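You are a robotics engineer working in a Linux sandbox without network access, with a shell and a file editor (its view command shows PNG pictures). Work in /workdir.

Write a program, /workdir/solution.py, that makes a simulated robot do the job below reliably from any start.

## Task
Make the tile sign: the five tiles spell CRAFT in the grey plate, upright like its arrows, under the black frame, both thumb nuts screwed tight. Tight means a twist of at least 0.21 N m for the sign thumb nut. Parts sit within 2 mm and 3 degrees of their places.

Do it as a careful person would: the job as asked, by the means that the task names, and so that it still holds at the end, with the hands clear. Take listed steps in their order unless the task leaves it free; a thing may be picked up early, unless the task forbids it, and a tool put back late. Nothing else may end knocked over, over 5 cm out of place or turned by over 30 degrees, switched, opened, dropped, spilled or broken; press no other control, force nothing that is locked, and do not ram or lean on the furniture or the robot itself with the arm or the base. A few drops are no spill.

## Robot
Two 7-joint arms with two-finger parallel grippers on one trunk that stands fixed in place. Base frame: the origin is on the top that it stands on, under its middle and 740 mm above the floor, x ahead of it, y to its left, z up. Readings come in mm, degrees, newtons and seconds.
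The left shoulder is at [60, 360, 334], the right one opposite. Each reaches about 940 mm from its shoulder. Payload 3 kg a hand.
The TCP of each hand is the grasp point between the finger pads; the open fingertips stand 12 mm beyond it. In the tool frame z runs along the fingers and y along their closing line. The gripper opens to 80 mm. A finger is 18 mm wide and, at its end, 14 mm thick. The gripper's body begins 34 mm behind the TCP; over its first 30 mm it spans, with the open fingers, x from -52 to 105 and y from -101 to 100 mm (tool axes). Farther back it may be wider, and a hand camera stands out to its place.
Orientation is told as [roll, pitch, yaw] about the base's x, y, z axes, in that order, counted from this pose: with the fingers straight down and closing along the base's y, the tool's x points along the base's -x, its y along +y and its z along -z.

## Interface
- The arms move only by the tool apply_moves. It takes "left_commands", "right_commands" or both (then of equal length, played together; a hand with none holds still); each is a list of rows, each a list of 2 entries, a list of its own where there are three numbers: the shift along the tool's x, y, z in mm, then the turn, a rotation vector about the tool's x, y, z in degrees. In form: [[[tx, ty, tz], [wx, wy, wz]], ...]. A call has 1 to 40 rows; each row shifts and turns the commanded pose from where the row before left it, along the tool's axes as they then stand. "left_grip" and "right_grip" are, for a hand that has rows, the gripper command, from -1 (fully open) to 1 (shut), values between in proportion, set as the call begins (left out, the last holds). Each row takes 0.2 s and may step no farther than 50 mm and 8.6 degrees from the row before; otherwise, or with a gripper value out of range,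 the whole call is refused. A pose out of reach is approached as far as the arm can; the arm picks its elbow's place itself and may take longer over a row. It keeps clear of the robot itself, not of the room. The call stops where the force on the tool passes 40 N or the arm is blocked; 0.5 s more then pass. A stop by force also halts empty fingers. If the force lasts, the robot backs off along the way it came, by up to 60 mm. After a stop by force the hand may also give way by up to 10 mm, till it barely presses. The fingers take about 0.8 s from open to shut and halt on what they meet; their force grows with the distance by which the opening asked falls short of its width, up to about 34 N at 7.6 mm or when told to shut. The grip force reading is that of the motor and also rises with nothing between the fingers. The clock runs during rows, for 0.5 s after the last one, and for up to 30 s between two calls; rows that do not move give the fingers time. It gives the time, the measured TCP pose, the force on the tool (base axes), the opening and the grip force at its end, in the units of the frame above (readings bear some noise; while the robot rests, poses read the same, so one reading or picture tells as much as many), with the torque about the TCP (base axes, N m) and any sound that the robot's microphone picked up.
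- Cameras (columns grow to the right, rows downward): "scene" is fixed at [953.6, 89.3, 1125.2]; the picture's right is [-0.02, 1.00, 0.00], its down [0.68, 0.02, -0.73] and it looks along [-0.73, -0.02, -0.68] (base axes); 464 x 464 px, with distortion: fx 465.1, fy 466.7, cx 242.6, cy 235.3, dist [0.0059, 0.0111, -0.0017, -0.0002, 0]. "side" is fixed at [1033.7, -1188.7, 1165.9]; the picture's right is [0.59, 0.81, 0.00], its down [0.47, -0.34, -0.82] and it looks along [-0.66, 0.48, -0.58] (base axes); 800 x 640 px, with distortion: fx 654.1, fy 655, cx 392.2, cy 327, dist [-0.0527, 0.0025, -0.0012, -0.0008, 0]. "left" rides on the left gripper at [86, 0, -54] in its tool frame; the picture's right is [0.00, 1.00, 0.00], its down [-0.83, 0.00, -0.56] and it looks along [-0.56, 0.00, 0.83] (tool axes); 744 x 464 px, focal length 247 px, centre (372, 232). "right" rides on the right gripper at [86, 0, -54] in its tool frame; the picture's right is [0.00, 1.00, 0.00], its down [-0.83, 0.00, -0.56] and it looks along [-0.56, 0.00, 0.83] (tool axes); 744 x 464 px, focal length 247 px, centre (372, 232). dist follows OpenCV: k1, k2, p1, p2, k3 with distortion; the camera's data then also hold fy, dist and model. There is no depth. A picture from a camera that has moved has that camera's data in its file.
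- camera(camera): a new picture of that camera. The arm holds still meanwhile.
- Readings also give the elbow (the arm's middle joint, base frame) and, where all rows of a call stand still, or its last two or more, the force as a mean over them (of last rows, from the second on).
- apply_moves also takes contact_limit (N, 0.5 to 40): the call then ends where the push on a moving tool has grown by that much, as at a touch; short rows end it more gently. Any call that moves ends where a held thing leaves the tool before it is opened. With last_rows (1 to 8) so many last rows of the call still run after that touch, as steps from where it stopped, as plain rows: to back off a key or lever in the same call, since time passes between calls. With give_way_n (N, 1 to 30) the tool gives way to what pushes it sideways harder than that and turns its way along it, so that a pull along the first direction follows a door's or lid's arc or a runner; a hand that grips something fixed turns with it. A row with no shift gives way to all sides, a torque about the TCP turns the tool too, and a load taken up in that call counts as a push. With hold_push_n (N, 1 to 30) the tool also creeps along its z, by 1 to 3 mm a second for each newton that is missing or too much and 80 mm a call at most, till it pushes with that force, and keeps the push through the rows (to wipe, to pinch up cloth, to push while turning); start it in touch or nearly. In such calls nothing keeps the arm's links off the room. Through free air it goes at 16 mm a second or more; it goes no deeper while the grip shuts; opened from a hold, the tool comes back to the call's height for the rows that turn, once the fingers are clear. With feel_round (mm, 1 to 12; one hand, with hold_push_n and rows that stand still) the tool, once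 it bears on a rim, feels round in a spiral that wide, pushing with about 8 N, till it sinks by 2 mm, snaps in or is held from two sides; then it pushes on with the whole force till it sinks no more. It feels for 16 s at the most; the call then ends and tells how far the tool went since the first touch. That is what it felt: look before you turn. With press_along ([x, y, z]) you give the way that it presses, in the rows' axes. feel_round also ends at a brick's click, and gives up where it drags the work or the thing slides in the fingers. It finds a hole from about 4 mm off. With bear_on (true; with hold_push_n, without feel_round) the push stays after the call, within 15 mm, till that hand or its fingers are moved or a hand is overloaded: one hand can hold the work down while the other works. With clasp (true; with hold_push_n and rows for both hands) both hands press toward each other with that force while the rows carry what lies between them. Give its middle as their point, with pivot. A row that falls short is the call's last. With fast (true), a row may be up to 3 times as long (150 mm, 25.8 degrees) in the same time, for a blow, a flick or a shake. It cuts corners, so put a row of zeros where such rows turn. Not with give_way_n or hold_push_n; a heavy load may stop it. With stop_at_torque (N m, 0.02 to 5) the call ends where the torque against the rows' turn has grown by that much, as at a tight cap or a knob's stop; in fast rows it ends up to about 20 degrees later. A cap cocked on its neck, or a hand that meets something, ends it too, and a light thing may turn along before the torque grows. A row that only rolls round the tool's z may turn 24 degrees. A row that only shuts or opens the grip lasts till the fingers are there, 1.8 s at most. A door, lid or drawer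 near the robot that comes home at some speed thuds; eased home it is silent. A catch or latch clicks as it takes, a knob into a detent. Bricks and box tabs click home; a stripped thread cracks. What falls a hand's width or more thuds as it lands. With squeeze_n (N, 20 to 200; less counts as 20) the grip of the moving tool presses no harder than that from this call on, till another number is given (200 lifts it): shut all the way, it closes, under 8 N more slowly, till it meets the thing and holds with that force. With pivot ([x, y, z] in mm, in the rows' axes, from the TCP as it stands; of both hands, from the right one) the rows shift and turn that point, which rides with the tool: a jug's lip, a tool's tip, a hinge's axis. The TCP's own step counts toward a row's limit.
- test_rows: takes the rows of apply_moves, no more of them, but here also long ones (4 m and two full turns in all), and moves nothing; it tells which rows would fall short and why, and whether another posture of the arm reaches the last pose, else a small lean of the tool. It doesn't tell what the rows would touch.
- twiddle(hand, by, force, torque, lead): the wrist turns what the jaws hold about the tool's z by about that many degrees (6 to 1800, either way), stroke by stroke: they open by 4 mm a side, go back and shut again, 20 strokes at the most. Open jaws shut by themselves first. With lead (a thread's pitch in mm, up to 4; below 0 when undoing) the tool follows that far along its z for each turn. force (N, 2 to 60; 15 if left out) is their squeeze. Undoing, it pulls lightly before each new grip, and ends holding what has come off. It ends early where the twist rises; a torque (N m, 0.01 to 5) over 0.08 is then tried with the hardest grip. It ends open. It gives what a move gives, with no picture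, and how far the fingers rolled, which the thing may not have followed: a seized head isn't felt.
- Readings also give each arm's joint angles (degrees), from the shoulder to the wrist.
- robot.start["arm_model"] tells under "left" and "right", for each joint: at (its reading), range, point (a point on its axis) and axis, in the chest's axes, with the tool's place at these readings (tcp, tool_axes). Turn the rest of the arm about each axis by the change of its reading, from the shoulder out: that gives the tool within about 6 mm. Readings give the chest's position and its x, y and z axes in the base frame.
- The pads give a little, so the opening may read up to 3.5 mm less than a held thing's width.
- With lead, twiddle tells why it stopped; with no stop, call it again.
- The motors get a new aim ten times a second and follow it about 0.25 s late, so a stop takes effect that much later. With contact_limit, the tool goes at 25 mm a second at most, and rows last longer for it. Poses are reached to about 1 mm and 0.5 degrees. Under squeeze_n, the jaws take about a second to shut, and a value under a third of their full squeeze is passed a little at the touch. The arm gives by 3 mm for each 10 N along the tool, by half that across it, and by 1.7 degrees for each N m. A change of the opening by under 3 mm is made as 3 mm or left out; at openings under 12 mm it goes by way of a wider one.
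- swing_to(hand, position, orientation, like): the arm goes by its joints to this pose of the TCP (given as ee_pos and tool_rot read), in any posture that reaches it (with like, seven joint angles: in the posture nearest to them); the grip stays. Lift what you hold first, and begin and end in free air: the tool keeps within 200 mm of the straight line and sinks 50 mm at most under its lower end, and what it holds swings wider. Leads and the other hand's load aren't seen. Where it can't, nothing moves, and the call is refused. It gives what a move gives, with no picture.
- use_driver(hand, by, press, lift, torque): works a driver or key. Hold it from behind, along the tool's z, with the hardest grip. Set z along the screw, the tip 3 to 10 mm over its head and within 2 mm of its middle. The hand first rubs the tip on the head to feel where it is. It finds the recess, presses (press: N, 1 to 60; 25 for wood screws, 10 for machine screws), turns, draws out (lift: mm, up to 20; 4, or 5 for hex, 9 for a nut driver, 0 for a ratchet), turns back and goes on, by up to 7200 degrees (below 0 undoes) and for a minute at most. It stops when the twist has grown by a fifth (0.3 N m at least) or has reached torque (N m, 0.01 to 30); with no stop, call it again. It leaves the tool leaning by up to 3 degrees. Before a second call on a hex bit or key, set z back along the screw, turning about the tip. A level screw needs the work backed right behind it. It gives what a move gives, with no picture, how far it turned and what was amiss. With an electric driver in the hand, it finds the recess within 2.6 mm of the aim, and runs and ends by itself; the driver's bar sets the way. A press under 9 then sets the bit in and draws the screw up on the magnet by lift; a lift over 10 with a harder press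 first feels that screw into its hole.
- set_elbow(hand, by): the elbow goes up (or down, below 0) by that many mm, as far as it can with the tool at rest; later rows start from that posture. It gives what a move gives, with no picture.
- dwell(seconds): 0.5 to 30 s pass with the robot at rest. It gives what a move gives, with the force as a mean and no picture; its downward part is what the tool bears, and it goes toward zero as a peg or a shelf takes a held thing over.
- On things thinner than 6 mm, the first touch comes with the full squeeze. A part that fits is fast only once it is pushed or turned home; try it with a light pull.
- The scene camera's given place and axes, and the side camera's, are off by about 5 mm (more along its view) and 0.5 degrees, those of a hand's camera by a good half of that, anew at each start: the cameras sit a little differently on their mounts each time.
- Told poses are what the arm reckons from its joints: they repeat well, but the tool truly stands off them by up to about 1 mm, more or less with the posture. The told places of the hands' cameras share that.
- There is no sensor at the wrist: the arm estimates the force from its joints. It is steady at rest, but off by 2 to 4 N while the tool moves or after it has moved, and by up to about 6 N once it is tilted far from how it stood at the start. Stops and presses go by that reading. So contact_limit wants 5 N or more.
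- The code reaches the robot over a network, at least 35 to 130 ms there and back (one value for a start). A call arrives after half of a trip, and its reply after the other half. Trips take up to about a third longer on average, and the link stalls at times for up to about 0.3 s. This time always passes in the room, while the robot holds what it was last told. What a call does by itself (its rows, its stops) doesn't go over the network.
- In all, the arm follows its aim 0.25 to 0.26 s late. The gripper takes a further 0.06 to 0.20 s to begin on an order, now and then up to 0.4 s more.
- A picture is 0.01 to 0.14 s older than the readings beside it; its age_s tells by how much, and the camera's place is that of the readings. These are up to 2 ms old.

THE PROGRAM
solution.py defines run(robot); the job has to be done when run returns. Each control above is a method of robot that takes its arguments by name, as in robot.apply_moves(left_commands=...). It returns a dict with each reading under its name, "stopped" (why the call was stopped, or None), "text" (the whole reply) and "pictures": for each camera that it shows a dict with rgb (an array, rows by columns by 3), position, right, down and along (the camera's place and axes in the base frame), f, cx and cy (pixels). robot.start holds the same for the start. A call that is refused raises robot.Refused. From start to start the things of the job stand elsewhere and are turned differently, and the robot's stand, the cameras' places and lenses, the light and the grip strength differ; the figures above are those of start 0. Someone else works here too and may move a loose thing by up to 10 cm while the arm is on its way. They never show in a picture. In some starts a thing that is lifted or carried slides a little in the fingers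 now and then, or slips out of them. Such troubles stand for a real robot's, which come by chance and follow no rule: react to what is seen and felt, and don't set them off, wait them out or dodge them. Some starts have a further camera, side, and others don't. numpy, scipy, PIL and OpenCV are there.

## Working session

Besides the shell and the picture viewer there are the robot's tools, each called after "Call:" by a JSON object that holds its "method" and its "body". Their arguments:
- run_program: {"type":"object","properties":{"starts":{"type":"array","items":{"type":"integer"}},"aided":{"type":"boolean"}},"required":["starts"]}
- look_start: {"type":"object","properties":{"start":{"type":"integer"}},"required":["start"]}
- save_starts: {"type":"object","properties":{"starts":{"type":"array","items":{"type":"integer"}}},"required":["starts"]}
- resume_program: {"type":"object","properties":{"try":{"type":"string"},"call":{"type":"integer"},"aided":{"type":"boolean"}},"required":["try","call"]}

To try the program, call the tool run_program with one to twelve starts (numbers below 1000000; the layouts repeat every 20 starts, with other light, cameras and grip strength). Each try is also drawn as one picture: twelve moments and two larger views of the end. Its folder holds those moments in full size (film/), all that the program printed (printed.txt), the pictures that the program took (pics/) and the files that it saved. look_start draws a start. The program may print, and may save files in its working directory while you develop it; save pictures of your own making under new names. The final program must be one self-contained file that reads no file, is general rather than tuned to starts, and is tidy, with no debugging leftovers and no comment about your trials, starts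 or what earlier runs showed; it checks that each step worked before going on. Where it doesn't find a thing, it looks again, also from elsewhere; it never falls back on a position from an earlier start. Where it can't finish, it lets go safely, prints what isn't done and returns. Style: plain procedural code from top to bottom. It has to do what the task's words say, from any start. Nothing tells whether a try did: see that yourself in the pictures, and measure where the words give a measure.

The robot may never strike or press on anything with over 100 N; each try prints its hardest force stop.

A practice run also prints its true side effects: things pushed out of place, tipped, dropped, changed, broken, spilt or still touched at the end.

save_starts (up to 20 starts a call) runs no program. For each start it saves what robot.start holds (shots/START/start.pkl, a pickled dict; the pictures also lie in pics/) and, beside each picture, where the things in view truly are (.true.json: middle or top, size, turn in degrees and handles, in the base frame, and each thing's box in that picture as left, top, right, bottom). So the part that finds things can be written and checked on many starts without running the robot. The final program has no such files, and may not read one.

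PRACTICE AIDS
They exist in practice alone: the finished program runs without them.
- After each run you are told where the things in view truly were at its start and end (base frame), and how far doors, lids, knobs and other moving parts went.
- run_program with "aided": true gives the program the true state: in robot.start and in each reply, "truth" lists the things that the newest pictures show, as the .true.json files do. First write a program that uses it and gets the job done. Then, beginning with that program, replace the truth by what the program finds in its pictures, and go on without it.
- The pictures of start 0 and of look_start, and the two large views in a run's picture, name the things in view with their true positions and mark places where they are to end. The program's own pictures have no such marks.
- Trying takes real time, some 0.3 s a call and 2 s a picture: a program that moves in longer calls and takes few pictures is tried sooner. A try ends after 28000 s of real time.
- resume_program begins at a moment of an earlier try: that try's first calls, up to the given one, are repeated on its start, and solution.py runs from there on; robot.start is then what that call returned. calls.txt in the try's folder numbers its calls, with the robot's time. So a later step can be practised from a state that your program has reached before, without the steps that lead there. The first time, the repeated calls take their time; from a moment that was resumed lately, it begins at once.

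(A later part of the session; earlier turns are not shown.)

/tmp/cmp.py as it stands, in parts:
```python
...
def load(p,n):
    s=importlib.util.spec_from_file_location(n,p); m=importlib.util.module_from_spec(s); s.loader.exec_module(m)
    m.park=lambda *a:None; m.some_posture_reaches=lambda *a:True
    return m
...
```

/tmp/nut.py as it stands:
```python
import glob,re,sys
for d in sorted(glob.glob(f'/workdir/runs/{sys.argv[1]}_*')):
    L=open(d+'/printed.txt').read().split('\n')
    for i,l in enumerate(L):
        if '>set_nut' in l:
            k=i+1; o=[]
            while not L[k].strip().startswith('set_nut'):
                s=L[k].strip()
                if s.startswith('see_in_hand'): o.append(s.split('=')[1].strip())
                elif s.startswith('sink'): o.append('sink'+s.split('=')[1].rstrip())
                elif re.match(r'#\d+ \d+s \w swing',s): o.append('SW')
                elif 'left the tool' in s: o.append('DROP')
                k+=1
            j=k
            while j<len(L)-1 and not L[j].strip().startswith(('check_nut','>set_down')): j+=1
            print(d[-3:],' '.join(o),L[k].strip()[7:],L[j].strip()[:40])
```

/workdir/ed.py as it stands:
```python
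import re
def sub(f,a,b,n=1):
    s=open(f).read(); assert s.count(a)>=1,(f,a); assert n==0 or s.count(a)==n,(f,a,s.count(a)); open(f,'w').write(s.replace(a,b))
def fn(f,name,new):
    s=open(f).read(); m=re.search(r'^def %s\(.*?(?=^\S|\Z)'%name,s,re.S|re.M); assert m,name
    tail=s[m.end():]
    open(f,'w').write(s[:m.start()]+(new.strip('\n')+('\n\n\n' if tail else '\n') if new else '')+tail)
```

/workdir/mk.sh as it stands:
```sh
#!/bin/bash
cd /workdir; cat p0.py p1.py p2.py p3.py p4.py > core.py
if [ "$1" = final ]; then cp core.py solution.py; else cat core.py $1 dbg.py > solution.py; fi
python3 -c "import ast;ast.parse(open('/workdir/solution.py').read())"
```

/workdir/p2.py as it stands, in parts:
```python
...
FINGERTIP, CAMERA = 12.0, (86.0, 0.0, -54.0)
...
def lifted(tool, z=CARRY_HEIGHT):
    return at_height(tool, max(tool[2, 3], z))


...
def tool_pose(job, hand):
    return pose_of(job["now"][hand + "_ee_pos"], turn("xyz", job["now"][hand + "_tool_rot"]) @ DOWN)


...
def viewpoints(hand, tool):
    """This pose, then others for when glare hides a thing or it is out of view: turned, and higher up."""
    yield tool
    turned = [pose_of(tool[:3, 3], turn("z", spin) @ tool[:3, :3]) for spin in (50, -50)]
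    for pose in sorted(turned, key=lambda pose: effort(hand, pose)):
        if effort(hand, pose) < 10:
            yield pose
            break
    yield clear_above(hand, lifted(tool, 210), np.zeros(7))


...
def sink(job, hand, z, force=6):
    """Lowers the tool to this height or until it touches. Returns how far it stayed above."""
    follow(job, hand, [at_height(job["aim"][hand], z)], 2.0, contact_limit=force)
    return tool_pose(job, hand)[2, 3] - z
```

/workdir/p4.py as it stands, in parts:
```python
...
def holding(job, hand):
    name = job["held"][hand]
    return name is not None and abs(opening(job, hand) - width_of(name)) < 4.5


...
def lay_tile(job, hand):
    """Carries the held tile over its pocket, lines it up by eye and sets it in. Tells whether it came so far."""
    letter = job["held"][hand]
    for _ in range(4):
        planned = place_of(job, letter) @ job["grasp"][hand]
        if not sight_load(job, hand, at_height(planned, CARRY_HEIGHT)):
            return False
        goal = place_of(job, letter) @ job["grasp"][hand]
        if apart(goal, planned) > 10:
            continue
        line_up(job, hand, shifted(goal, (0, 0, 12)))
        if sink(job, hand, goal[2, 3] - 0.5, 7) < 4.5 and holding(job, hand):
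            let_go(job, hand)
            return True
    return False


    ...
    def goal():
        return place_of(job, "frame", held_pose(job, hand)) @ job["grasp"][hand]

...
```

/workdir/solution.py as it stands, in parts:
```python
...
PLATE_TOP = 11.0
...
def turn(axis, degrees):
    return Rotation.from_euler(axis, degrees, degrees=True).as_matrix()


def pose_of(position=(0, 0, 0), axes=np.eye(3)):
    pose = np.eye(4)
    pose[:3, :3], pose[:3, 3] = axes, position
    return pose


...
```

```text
                                                                                                                                                                                                                                                                                                                                                                                                                                                                                                                                                                                                                                                                                                                                                                                                                                                                                                                                                                                                                                                                                                                                                                                                                                                                                                                                                                                                                                                                                                                                                                                                                                                                                                                                                                                                                                                                                                                                                         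                                                                                                                                                                                                                                                                                                                                                                                                                                                                                                                     
END ['C', 'R', 'A', 'F', 'T', 'frame', 'first nut', 'second nut'] {'first nut': 1, 'second nut': -1} 381 calls 767 s

start 425: the program ran to its end; ended at 536 s after 341 calls; force stops 3, the hardest at 40 N; side effects: none; picture: runs/049_start425/film.png
truly, at the start (base frame, mm): sign plate middle [247.0, 31.0, 19.0], turned -91.0 degrees; purple letter tile middle [372.0, 280.0, 20.0], turned -90.0 degrees; green letter tile middle [372.0, 370.0, 20.0], turned 0.0 degrees; yellow letter tile middle [282.0, 279.0, 20.0], turned -90.0 degrees; red letter tile middle [369.0, -268.0, 20.0], turned -179.0 degrees; blue letter tile middle [370.0, -358.0, 20.0], turned -89.0 degrees; sign frame middle [383.0, 11.0, 23.0], turned -86.0 degrees; sign thumb nut middle [244.0, 404.0, 16.0], turned -130.0 degrees; sign thumb nut middle [267.0, -326.0, 16.0], turned -166.0 degrees; left tile board middle [327.0, 325.0, 8.0], turned -90.0 degrees; frame rest board middle [383.0, 11.0, 10.0], turned -86.0 degrees; right tile board middle [325.0, -314.0, 8.0], turned -89.0 degrees
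truly, at the end (base frame, mm): sign plate middle [248.0, 30.0, 19.0], turned -92.0 degrees; purple letter tile middle [245.0, -86.0, 16.0], turned -91.0 degrees; green letter tile middle [248.0, 30.0, 16.0], turned -91.0 degrees; yellow letter tile middle [249.0, 88.0, 16.0], turned -91.0 degrees; red letter tile middle [251.0, 146.0, 16.0], turned -92.0 degrees; blue letter tile middle [246.0, -28.0, 16.0], turned -92.0 degrees; sign frame middle [247.0, 30.0, 24.0], turned -92.0 degrees; sign thumb nut middle [252.0, 190.0, 34.0], turned 97.0 degrees; sign thumb nut middle [243.0, -130.0, 34.0], turned 163.0 degrees; first print browser page middle [363.0, -692.0, 553.0], turned to -44.0 degrees (shut -55.0, open 55.0); second print browser page middle [346.0, -757.0, 553.0], turned to -36.0 degrees (shut -55.0, open 55.0)
truly, parts that move: first print browser page turns from -55 (shut) to 55 (open) degrees: -44 at the start, -44 to -44 on the way, -44 at the end; second print browser page turns from -55 (shut) to 55 (open) degrees: -36 at the start, -36 to -36 on the way, -36 at the end
                                                                                                                                                                                                                                                                                                                                                                                                                                                                                                                                                                                                                                                                                                                                                                                                                                                                                                                                                                                                                                                                                                                                                                                                                                                                                                                                  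                                                                                                                                                                                                                                                                                                                                                                                                                                                                                                                                                                                                                                                                                                                                                                                                                                                                                                                                                                                                                                                                                                                                            
END ['C', 'R', 'A', 'F', 'T', 'frame', 'first nut', 'second nut'] {'first nut': -1, 'second nut': 1} 341 calls 697 s

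start 428: the program ran to its end; ended at 573 s after 373 calls; force stops 0; side effects: none; picture: runs/049_start428/film.png
truly, at the start (base frame, mm): sign plate middle [251.0, -74.0, 19.0], turned -96.0 degrees; purple letter tile middle [392.0, 194.0, 20.0], turned -81.0 degrees; green letter tile middle [378.0, 283.0, 20.0], turned 9.0 degrees; yellow letter tile middle [303.0, 180.0, 20.0], turned -81.0 degrees; red letter tile middle [365.0, -341.0, 20.0], turned 179.0 degrees; blue letter tile middle [363.0, -431.0, 20.0], turned -91.0 degrees; sign frame middle [408.0, -77.0, 23.0], turned -83.0 degrees; sign thumb nut middle [281.0, 295.0, 16.0], turned 49.0 degrees; sign thumb nut middle [291.0, -377.0, 16.0], turned 41.0 degrees; right tile board middle [319.0, -385.0, 8.0], turned -91.0 degrees; frame rest board middle [408.0, -77.0, 10.0], turned -83.0 degrees; left tile board middle [340.0, 231.0, 8.0], turned -81.0 degrees
truly, at the end (base frame, mm): sign plate middle [251.0, -74.0, 19.0], turned -96.0 degrees; purple letter tile middle [240.0, -190.0, 16.0], turned -95.0 degrees; green letter tile middle [251.0, -74.0, 16.0], turned -96.0 degrees; yellow letter tile middle [257.0, -16.0, 16.0], turned -96.0 degrees; red letter tile middle [262.0, 41.0, 16.0], turned -96.0 degrees; blue letter tile middle [246.0, -132.0, 16.0], turned -95.0 degrees; sign frame middle [251.0, -74.0, 24.0], turned -96.0 degrees; sign thumb nut middle [267.0, 85.0, 34.0], turned -53.0 degrees; sign thumb nut middle [236.0, -234.0, 34.0], turned -4.0 degrees; first print browser page middle [363.0, -792.0, 553.0], turned to -44.0 degrees (shut -55.0, open 55.0)
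truly, parts that move: first print browser page turns from -55 (shut) to 55 (open) degrees: -44 at the start, -44 to -44 on the way, -44 at the end
                                                                                                                                                                                                                                                                                                                                                                                                                                                                                                                                                                                                                                                                                                                                                                                                                                                                                                                                                                                                                                                                                                                                                                                                                                                                                                                                                                                                                                                                                                                                                                                                                                                                                                                                                                                                                                                                                                                                                                                                                                                                                                                                                                                                                                                                                                                                           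                                                                                                                                   
END ['C', 'R', 'A', 'F', 'T', 'frame', 'first nut', 'second nut'] {'first nut': -1, 'second nut': 1} 373 calls 790 s

start 429: the program ran to its end; ended at 555 s after 365 calls; force stops 0; side effects: none; picture: runs/049_start429/film.png
truly, at the start (base frame, mm): sign plate middle [399.0, 38.0, 19.0], turned 87.0 degrees; purple letter tile middle [271.0, -271.0, 20.0], turned 116.0 degrees; green letter tile middle [310.0, -352.0, 20.0], turned -154.0 degrees; yellow letter tile middle [352.0, -231.0, 20.0], turned 116.0 degrees; red letter tile middle [288.0, 308.0, 20.0], turned -10.0 degrees; blue letter tile middle [303.0, 397.0, 20.0], turned 80.0 degrees; sign frame middle [274.0, 44.0, 23.0], turned 89.0 degrees; sign thumb nut middle [369.0, -381.0, 12.0], turned -143.0 degrees; sign thumb nut middle [351.0, 325.0, 16.0], turned 61.0 degrees; right tile board middle [339.0, 345.0, 8.0], turned 80.0 degrees; left tile board middle [331.0, -291.0, 8.0], turned 116.0 degrees
truly, at the end (base frame, mm): sign plate middle [398.0, 36.0, 19.0], turned 87.0 degrees; purple letter tile middle [404.0, 153.0, 16.0], turned 87.0 degrees; green letter tile middle [398.0, 36.0, 16.0], turned 87.0 degrees; yellow letter tile middle [395.0, -22.0, 16.0], turned 87.0 degrees; red letter tile middle [392.0, -80.0, 16.0], turned 87.0 degrees; blue letter tile middle [401.0, 95.0, 16.0], turned 87.0 degrees; sign frame middle [398.0, 37.0, 24.0], turned 87.0 degrees; sign thumb nut middle [406.0, 196.0, 34.0], turned -26.0 degrees; sign thumb nut middle [390.0, -123.0, 34.0], turned -159.0 degrees
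                                                                                                                                                                                                                                                                                                                                                                                                                                                                                                                                                                                                                                                                                                                                                                                                                                                                                                                                                                                                                                                                                                                                                                                                                                                                                                                                                                                                                                                                                                                                                                                                                                                                                                                                                                                                                                                                                                                                                                                                                                                                                                                                                                                                                                                                                                                                                                                                                                                                              
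END ['C', 'R', 'A', 'F', 'T', 'frame', 'first nut', 'second nut'] {'first nut': -1, 'second nut': 1} 365 calls 737 s

start 430: the program ran to its end; ended at 618 s after 404 calls; force stops 0; side effects: none; picture: runs/049_start430/film.png
truly, at the start (base frame, mm): sign plate middle [404.0, 119.0, 19.0], turned 92.0 degrees; purple letter tile middle [242.0, -182.0, 20.0], turned 108.0 degrees; green letter tile middle [270.0, -267.0, 20.0], turned -162.0 degrees; yellow letter tile middle [328.0, -154.0, 20.0], turned 108.0 degrees; red letter tile middle [284.0, 428.0, 20.0], turned -9.0 degrees; blue letter tile middle [299.0, 517.0, 20.0], turned 81.0 degrees; sign frame middle [239.0, 126.0, 23.0], turned 95.0 degrees; sign thumb nut middle [381.0, -237.0, 16.0], turned -144.0 degrees; sign thumb nut middle [405.0, 391.0, 16.0], turned 45.0 degrees; right tile board middle [336.0, 466.0, 8.0], turned 81.0 degrees
truly, at the end (base frame, mm): sign plate middle [404.0, 119.0, 19.0], turned 92.0 degrees; purple letter tile middle [399.0, 235.0, 16.0], turned 92.0 degrees; green letter tile middle [404.0, 119.0, 16.0], turned 92.0 degrees; yellow letter tile middle [406.0, 61.0, 16.0], turned 92.0 degrees; red letter tile middle [407.0, 3.0, 16.0], turned 92.0 degrees; blue letter tile middle [402.0, 177.0, 16.0], turned 92.0 degrees; sign frame middle [403.0, 118.0, 24.0], turned 92.0 degrees; sign thumb nut middle [410.0, -41.0, 34.0], turned 179.0 degrees; sign thumb nut middle [398.0, 279.0, 34.0], turned -112.0 degrees
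                                                                                                                                                                                                                                                                                                                                                                                                                                                                                                                                                                                                                                                                                                                                                                                                                                                                                                                                                                                                                                                                                                                                                                                                                                                                                                                                                                                                                                                                                                                                                                                                                                                                                                                                                                                                                                                                                                                                                                                                                                                                                                                                                                                                                                                                                                                                                                                                                                                                              
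END ['C', 'R', 'A', 'F', 'T', 'frame', 'first nut', 'second nut'] {'first nut': 1, 'second nut': -1} 404 calls 813 s
```

```bash
cd /workdir && f=runs/049_start425/printed.txt; n=$(grep -n "STOP" $f | grep -v "contact\|touch\|grown" | head -1 | cut -d: -f1); grep -n "STOP" $f | sed 's/ q \[.*F \[/ F [/' | cut -c1-210 | grep -v "contact\|touch\|grown"; echo; sed -n "$((n-14)),$((n+26))p" $f | cut -c1-215; python3 /tmp/nut.py 049 | grep -v "t0\.[0-9]\] sink [0-9.]* *= True check_nut.*True"
```

```text
78:  #46 93s r apply T[249.9 146.5 23.4|88.3 t0.4] w65.2 F [0.3, 0.9, -0.9] M0.03 G0  STOP stopped in row 1 (right hand): the force on the tool passed its limit at 40 N (the readings are from after the
79:  #47 94s r apply T[250.0 146.6 23.4|88.2 t0.4] w65.0 F [-0.5, -0.3, -1.2] M0.06 G0  STOP stopped in row 1 (right hand): the force on the tool passed its limit at 40 N (the readings are from after the
82:  #50 99s r apply T[249.3 146.2 33.9|38.3 t0.8] w65.2 F [1.5, 2.3, 0.5] M0.05 G0  STOP stopped in row 13 (right hand): the force on the tool passed its limit at 40 N (the readings are from after th
144:   #95 148s l apply T[247.5 31.4 66.7|-91.4 t0.3] w0.0 F [-2.7, 0.4, 1.8] M-0.14 G31  STOP stopped in row 18 (left hand): the held thing left the tool; the commanded pose is now the measured one
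173:   #117 170s l apply T[247.3 29.6 24.1|-91.0 t0.4] w53.2 F [-0.8, -0.3, -2.3] M-0.09 G45  STOP stopped in row 7 (left hand): the force on the tool changed by as much as was asked; the commanded pose now li
472:   #236 310s r apply T[251.2 191.1 50.9|148.1 t0.1] w28.5 F [1.1, 1.2, -0.8] M0.10 G45  STOP stopped in row 7 (right hand): the force on the tool changed by as much as was asked; the commanded pose now l
569:   #301 436s l apply T[242.5 -129.5 50.9|-151.1 t0.2] w28.5 F [0.1, -0.2, -0.6] M0.01 G45  STOP stopped in row 7 (left hand): the force on the tool changed by as much as was asked; the commanded pose now li

    fit fitted (v37) P[249.4 126.1 57.3|-91.5 t43.6] 0.31 16
    fit fitted (v37) P[242.2 127.0 56.7|-91.5 t43.4] 0.29 15
   see_in_hand  right v37 = False T[-0.1 0.0 3.3|180.0 t0.0]
   see_plate  v37 = True P[246.8 31.0 10.8|-91.8 t0.0]
   #39 85s r apply T[250.4 147.1 65.5|138.1 t0.1] w53.2 q [ 35  31  32 127 -32  30 -46] E [ 217 -196  569] F [1.0, 0.5, -1.7] M-0.04 G45  
    fit fitted (v40) P[251.0 146.5 62.7|-41.9 t0.4] 1.00 37
   see_in_hand  right v40 = True T[-0.8 0.0 2.8|-180.0 t0.4]
   #42 88s r apply T[250.7 147.0 65.8|88.5 t0.1] w53.2 q [ 45  28  23 128 -23  28  -3] E [ 192 -185  576] F [0.4, 0.8, -2.4] M0.06 G45  
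  sight_load  right T[251.0 147.3 66.0|88.3 t0.0] = True 
   #43 89s r apply T[249.4 147.8 39.4|89.6 t0.4] w53.2 q [ 47  32  20 126 -26  26  -2] E [ 199 -170  561] F [-0.6, 1.0, -1.4] M0.15 G44  
   #44 90s r apply T[250.1 147.9 35.2|88.2 t0.5] w53.2 q [ 47  33  20 126 -26  26  -1] E [ 200 -168  558] F [-0.1, 1.3, -0.6] M0.14 G45  
  line_up  right T[250.5 147.8 35.6|88.2 t0.4] = None 
   #45 92s r apply T[250.5 147.9 23.7|88.3 t0.4] w53.2 q [ 48  34  19 125 -27  25   0] E [ 203 -162  551] F [0.4, -0.3, 1.8] M0.15 G45  
  sink  right 23.08 7 = 0.62 
  #46 93s r apply T[249.9 146.5 23.4|88.3 t0.4] w65.2 q [ 48  34  19 126 -27  24   0] E [ 203 -163  552] F [0.3, 0.9, -0.9] M0.03 G0  STOP stopped in row 1 (right hand): the force on the tool passed its limit at 40 
  #47 94s r apply T[250.0 146.6 23.4|88.2 t0.4] w65.0 q [ 48  34  19 126 -27  24   0] E [ 203 -163  551] F [-0.5, -0.3, -1.2] M0.06 G0  STOP stopped in row 1 (right hand): the force on the tool passed its limit at 4
 lay_tile  = True 
  spot  C v48 [250.48 147.05  20.91] 20 = None 
  #50 99s r apply T[249.3 146.2 33.9|38.3 t0.8] w65.2 q [ 56  31  12 127 -15  24  42] E [ 177 -158  562] F [1.5, 2.3, 0.5] M0.05 G0  STOP stopped in row 13 (right hand): the force on the tool passed its limit at 40 
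  #51 100s r apply T[249.7 146.3 134.4|38.3 t0.7] w65.2 q [ 52  18  18 129  -8  35  37] E [ 147 -211  611] F [0.4, 1.0, -1.6] M-0.22 G0  
  #52 102s r swing T[250.4 147.9 210.0|88.3 t0.5] w65.2 q [ 63   9   7 127  -2  45 -18] E [ 110 -242  634] F [-0.9, 0.2, -1.3] M-0.20 G0  
  spot  C v53 [250.48 147.05  20.91] 20 = P[250.2 147.0 19.7|-92.0 t0.0] 
  see_plate  v53 = True P[246.8 31.1 11.0|-91.8 t0.0]
 check_tile  right C = True 
bring  = True 
>bring  R  
 >pick_up  R
  choose_grasp  R = (right T[0.0 0.0 3.5|180.0 t0.0] True) 
  #55 103s r apply T[250.4 147.9 209.7|88.2 t0.5] w65.2 q [ 63   9   7 127  -2  45 -18] E [ 110 -241  634] F [-0.9, 0.2, -1.3] M-0.19 G0  
  #56 105s r swing T[318.8 242.5 135.4|90.0 t0.2] w65.2 q [ 63  32   4 103  -2  45 -22] E [ 162 -144  556] F [-0.6, -0.4, -1.0] M-0.06 G0  
  #58 106s r apply T[279.6 282.6 66.0|90.0 t0.0] w65.2 q [ 68  43   4  96  -4  41 -16] E [ 160 -102  508] F [-1.8, 0.5, -1.1] M0.02 G0  
  spot  R v59 [279.53 282.76  22.  ] 25 = P[282.7 279.4 24.6|-90.4 t0.0] 
  #61 108s r apply T[282.5 279.9 65.6|89.6 t0.0] w65.2 q [ 67  43   4  96  -4  41 -16] E [ 161 -103  509] F [-1.1, 0.7, -0.8] M0.02 G0  
  #63 110s r apply T[282.9 279.8 42.4|89.6 t0.0] w65.2 q [ 67  46   4  95  -4  39 -16] E [164 -96 496] F [0.3, 0.4, -0.7] M0.05 G0  
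  #64 111s r apply T[282.7 279.4 28.4|89.6 t0.0] w65.2 q [ 67  47   4  95  -5  38 -16] E [166 -92 487] F [0.6, 2.4, -0.9] M0.02 G0  
  #65 113s r apply T[282.7 279.3 28.3|89.6 t0.0] w53.2 q [ 67  47   4  95  -5  38 -16] E [166 -92 487] F [0.7, 2.4, -0.9] M0.02 G45 [] 
 pick_up  = (right True) 
 >lay_tile  right
   #67 116s r apply T[248.4 88.4 65.9|88.0 t0.2] w53.2 q [ 63  20   4 139  -4  20 -18] E [ 140 -193  603] F [0.2, 0.1, -1.9] M0.04 G45  
    fit fitted (v68) P[248.4 89.2 61.6|-92.0 t0.5] 1.00 9
    fit fitted (v68) P[257.8 110.5 65.5|-92.0 t30.4] 0.26 9
430 DROP   = False >set_down  left
430 DROP   = False >set_down  left
434 DROP   = False >set_down  right
```

```bash
cd /workdir && sed -n 78,79p runs/049_start425/printed.txt | cut -c1-330; sed -n '36,62p' runs/049_start425/printed.txt | grep -v "fit fitted" | cut -c1-200; ls runs/049_start425/film; python3 - <<'E'
import pickle,cv2,numpy as np,glob
d='runs/049_start425/'
ims=[cv2.imdecode(pickle.load(open(d+'v%03d.pkl'%n,'rb'))['jpg'],1)[...,::-1] for n in (37,48,53)]
f=sorted(glob.glob(d+'film/*'))[3]; print(f)
fi=cv2.imread(f); fi=cv2.resize(fi,(464*fi.shape[1]//fi.shape[0],464)); fi=np.pad(fi,((0,0),(0,max(744-fi.shape[1],0)),(0,0)))[:,:744]
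cv2.imwrite('/tmp/m425.png',np.vstack([np.hstack(ims[:2]),np.hstack([ims[2],fi])]))
E
```

```text
  #46 93s r apply T[249.9 146.5 23.4|88.3 t0.4] w65.2 q [ 48  34  19 126 -27  24   0] E [ 203 -163  552] F [0.3, 0.9, -0.9] M0.03 G0  STOP stopped in row 1 (right hand): the force on the tool passed its limit at 40 N (the readings are from after the
  #47 94s r apply T[250.0 146.6 23.4|88.2 t0.4] w65.0 q [ 48  34  19 126 -27  24   0] E [ 203 -163  551] F [-0.5, -0.3, -1.2] M0.06 G0  STOP stopped in row 1 (right hand): the force on the tool passed its limit at 40 N (the readings are from after the
 spot  plate v18 [247.63  30.61  11.  ] 40 = P[245.7 34.1 12.7|-91.5 t0.2] 
 #19 62s r swing T[249.0 100.2 134.6|156.6 t0.1] w80.0 q [ 63  11   5 138  -2  31 -88] E [ 119 -232  628] F [0.8, 0.2, -0.8] M0.02 G0  
 spot  plate v20 [247.63  30.61  11.  ] 40 = P[250.5 33.2 12.5|-91.5 t0.4] 
 #21 66s r swing T[247.4 30.6 135.4|66.5 t0.3] w80.0 q [ 58   2   6 150  -1  27  -1] E [ 103 -274  646] F [1.0, 2.2, -0.8] M0.03 G0  
 spot  plate v22 [247.63  30.61  11.  ] 40 = P[249.6 28.6 12.8|-91.5 t0.1] 
 fit calibrate (v16 v18 v20 v22) P[247.5 31.3 11.0|-91.7 t0.0] 0.97 550
 fit calibrate (v16 v18 v20 v22) P[249.2 89.2 11.0|-91.7 t0.0] 0.70 485
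 fit calibrate (v16 v18 v20 v22) P[245.7 -26.7 11.0|-91.8 t0.0] 0.80 454
calibrate  = True (array([ 2.21,  0.22,  2.35,  0.05, -0.16, -0.38]), 'P[247.5 31.3 11.0|-91.7 t0.0]')
>bring  C  
 >pick_up  C
  choose_grasp  C = (right T[0.0 0.0 3.5|180.0 t0.0] True) 
  #24 67s r apply T[247.4 30.7 135.2|66.6 t0.2] w66.0 q [ 58   2   6 150  -1  27  -1] E [ 103 -274  646] F [1.0, 2.1, -0.9] M0.03 G0  
  #25 69s r swing T[387.5 -257.9 135.0|0.7 t0.1] w66.0 q [ 17 -10   0 166   0  24  16] E [  83 -352  660] F [-0.2, 0.4, -0.6] M-0.06 G0  
  #27 71s r apply T[368.5 -263.7 66.0|0.7 t0.1] w66.0 q [ 17   4   0 169   1   7  16] E [ 160 -329  643] F [1.4, 0.9, 0.0] M0.11 G0  
  spot  C v28 [ 368.64 -263.45   22.79] 25 = P[369.4 -267.9 24.4|-179.3 t0.0] 
  #30 73s r apply T[369.5 -268.3 65.8|0.7 t0.1] w66.0 q [ 16   4   0 169   1   7  15] E [ 160 -330  643] F [1.0, 2.2, -0.1] M0.04 G0  
  #32 74s r apply T[369.4 -268.3 41.5|0.7 t0.1] w66.0 q [ 16  10   0 167   1   2  15] E [ 193 -321  630] F [0.5, 1.3, 0.0] M0.07 G0  
  #33 75s r apply T[369.5 -268.3 27.6|0.7 t0.1] w66.0 q [ 16  14   0 166   1  -1  15] E [ 212 -315  620] F [0.1, 0.2, -1.0] M0.09 G0  
  #34 77s r apply T[369.5 -268.3 27.7|0.7 t0.1] w53.2 q [ 16  14   1 166   1  -1  15] E [ 212 -316  620] F [0.2, 0.1, -1.1] M0.08 G45 [] 
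 pick_up  = (right True) 
 >lay_tile  right
   #36 81s r apply T[250.8 147.3 66.0|88.4 t0.1] w53.2 q [ 45  28  23 127 -23  28  -3] E [ 192 -185  576] F [0.8, 0.4, -0.6] M-0.02 G45  
00_0s.png
01_32s.png
02_66s.png
03_90s.png
04_116s.png
05_144s.png
06_181s.png
07_225s.png
08_284s.png
09_354s.png
10_440s.png
11_536s.png
runs/049_start425/film/03_90s.png
```

View /tmp/m425.png

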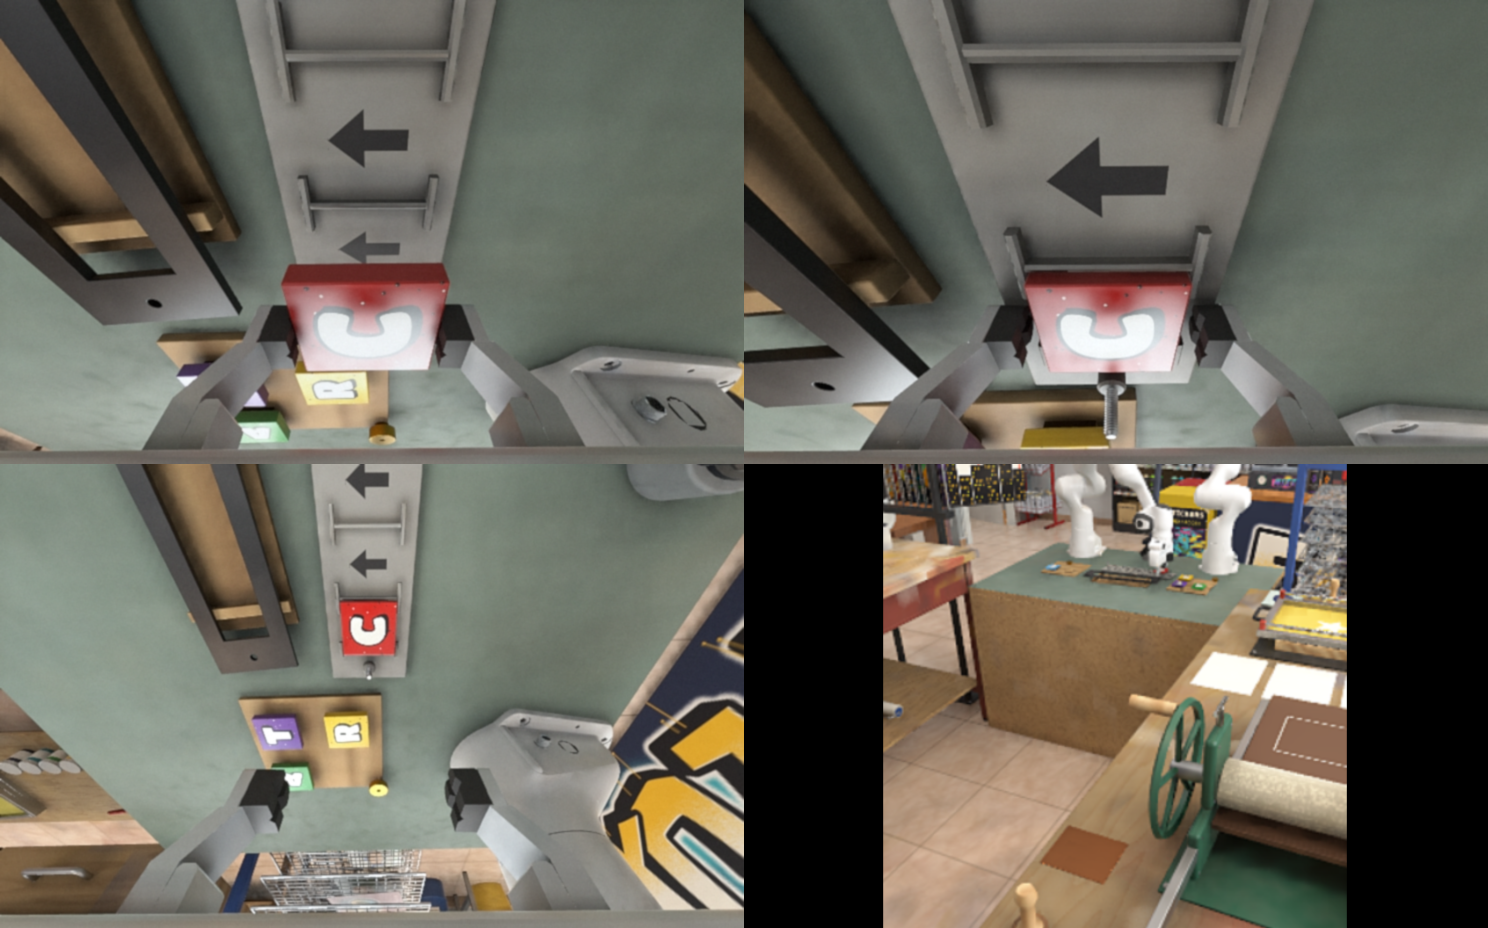

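```bash
cd /workdir && python3 - <<'E'
from ed import sub, fn
sub('p2.py','''    turned = [pose_of(tool[:3, 3], turn("z", spin) @ tool[:3, :3]) for spin in (50, -50)]
''','''    turned = [lifted(pose_of(tool[:3, 3], turn("z", spin) @ tool[:3, :3])) for spin in (50, -50)]
''')
sub('p4.py','''        if sink(job, hand, goal[2, 3] - 0.5, 7) < 4.5 and holding(job, hand):
''','''        sink(job, hand, max(goal[2, 3] - 0.5, PLATE_TOP + FINGERTIP + 1), 7)
        if tool_pose(job, hand)[2, 3] < goal[2, 3] + 4 and holding(job, hand):
''')
E
python3 - <<'E'
import glob,re,collections,numpy as np
# told tool heights at which tiles were let go, and why the sink ended
zs=[]
for d in sorted(glob.glob('/workdir/runs/04[489]_*')):
    L=open(d+'/printed.txt').read().split('\n'); inside=False
    for i,l in enumerate(L):
        if '>lay_tile' in l: inside=True
        elif l.strip().startswith('lay_tile'): inside=False
        elif inside and l.strip().startswith('sink'):
            m=re.search(r'sink\s+\w+ (\S+) 7 = (\S+)',l); zs.append((float(m[1]),float(m[2]),'STOP' in L[i-1]))
zs=np.array(zs); print(len(zs),'target pct',np.percentile(zs[:,0],[0,5,25,50,75,95,100]).round(1),'short pct',np.percentile(zs[:,1],[0,5,50,95,100]).round(1),'touch',zs[:,2].mean().round(2))
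print(zs[zs[:,1]>2])
E
./mk.sh final; awk 'length>120 {print FILENAME": "FNR": "length}' solution.py; diff bak/core_047.py solution.py | grep -c '^[<>]'; cp solution.py bak/core_050.py
```

```text
143 target pct [22.2 23.2 23.7 24.  24.4 29.  30.7] short pct [-0.3  0.   0.4  3.8  7.4] touch 0.39
[[23.71  3.29  1.  ]
 [24.31  2.89  1.  ]
 [23.74  3.86  1.  ]
 [22.17  3.63  1.  ]
 [25.01  3.79  1.  ]
 [23.05  3.25  1.  ]
 [23.14  3.36  1.  ]
 [23.71  3.39  1.  ]
 [24.08  4.52  1.  ]
 [24.06  3.34  1.  ]
 [23.74  2.96  1.  ]
 [24.07  4.13  1.  ]
 [23.12  3.58  1.  ]
 [29.    4.7   1.  ]
 [29.04  4.26  1.  ]
 [26.01  4.49  1.  ]
 [24.27  7.43  1.  ]
 [24.3   3.7   1.  ]
 [23.51  3.79  1.  ]
 [23.86  3.14  1.  ]]
92
```

```bash
cd /workdir && python3 - <<'E'
import glob,re,collections,numpy as np
for d in sorted(glob.glob('/workdir/runs/04[489]_*')):
    L=open(d+'/printed.txt').read().split('\n'); inside=False; last=None
    for i,l in enumerate(L):
        if '>lay_tile' in l: inside=True; ss=[]
        elif l.strip().startswith('lay_tile'): inside=False
        elif inside and l.strip().startswith('sink'):
            m=re.search(r'sink\s+\w+ (\S+) 7 = (\S+)',l); ss.append(float(m[2])); F=re.search(r'F \[.*?\]',L[i-1])[0]
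        elif l.strip().startswith('check_tile') and (max(ss)>2 or 'False' in l):
            j=i
            while 'spot' not in L[j]: j-=1
            print(d[-3:],ss,F,l.strip()[11:],L[j].split('=')[1])
E
```

```text
312 [3.29] F [-0.2, 2.5, 0.2]  left T = True  P[409.0 240.3 20.6|85.4 t0.0] 
313 [2.89] F [0.6, 1.2, -1.2]  left A = True  P[398.3 112.5 21.4|90.0 t0.0] 
313 [3.86] F [1.1, 2.9, 1.2]  left F = True  P[399.1 170.5 21.1|89.7 t0.0] 
313 [3.63] F [-0.1, 1.9, -0.4]  left T = True  P[398.7 228.1 21.1|89.6 t0.0] 
315 [3.79] F [-1.2, -1.2, 0.9]  right F = True  P[232.1 -10.5 20.8|98.5 t0.0] 
316 [3.25] F [1.2, 1.4, -1.5]  right C = True  P[414.6 -123.4 20.7|96.2 t0.0] 
317 [3.36] F [0.1, -0.7, 1.6]  left T = True  P[377.3 207.5 20.9|93.6 t0.0] 
318 [3.39] F [-0.4, -1.9, -1.0]  left R = True  P[262.0 -0.9 20.8|-89.3 t0.0] 
319 [4.52, 0.93] F [2.0, -0.1, 1.1]  right F = True  P[385.7 -20.5 21.2|93.5 t0.0] 
320 [3.34] F [0.7, -1.8, 2.9]  right C = True  P[346.3 -69.7 20.7|89.8 t0.0] 
320 [2.96] F [-0.9, 1.1, -1.0]  left R = True  P[346.3 -13.5 20.5|90.7 t0.0] 
321 [4.13] F [1.5, -0.5, -0.9]  right F = True  P[386.7 -8.2 21.3|91.2 t0.0] 
422 [3.58] F [-0.6, 0.1, -1.0]  left F = True  P[258.0 -16.3 21.0|-93.5 t0.0] 
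424 [4.7, 4.26] F [-0.1, 2.1, 1.0]  left F = True  P[257.0 -32.9 21.5|-83.9 t0.0] 
429 [4.49] F [-0.8, -0.3, -0.7]  left R = True  P[395.8 -21.4 20.6|87.1 t0.0] 
429 [7.43, -0.06] F [-2.7, 1.4, 4.0]  left T = True  P[404.6 152.9 20.5|86.8 t0.0] 
432 [3.7] F [-0.1, 0.9, -0.2]  left A = True  P[400.7 124.5 20.9|86.1 t0.0] 
436 [3.79] F [2.5, -1.1, 0.4]  left T = True  P[392.5 106.7 20.7|95.2 t0.0] 
437 [3.14] F [-1.4, -0.2, 1.3]  left F = True  P[379.8 150.1 21.4|94.2 t0.0] 
```

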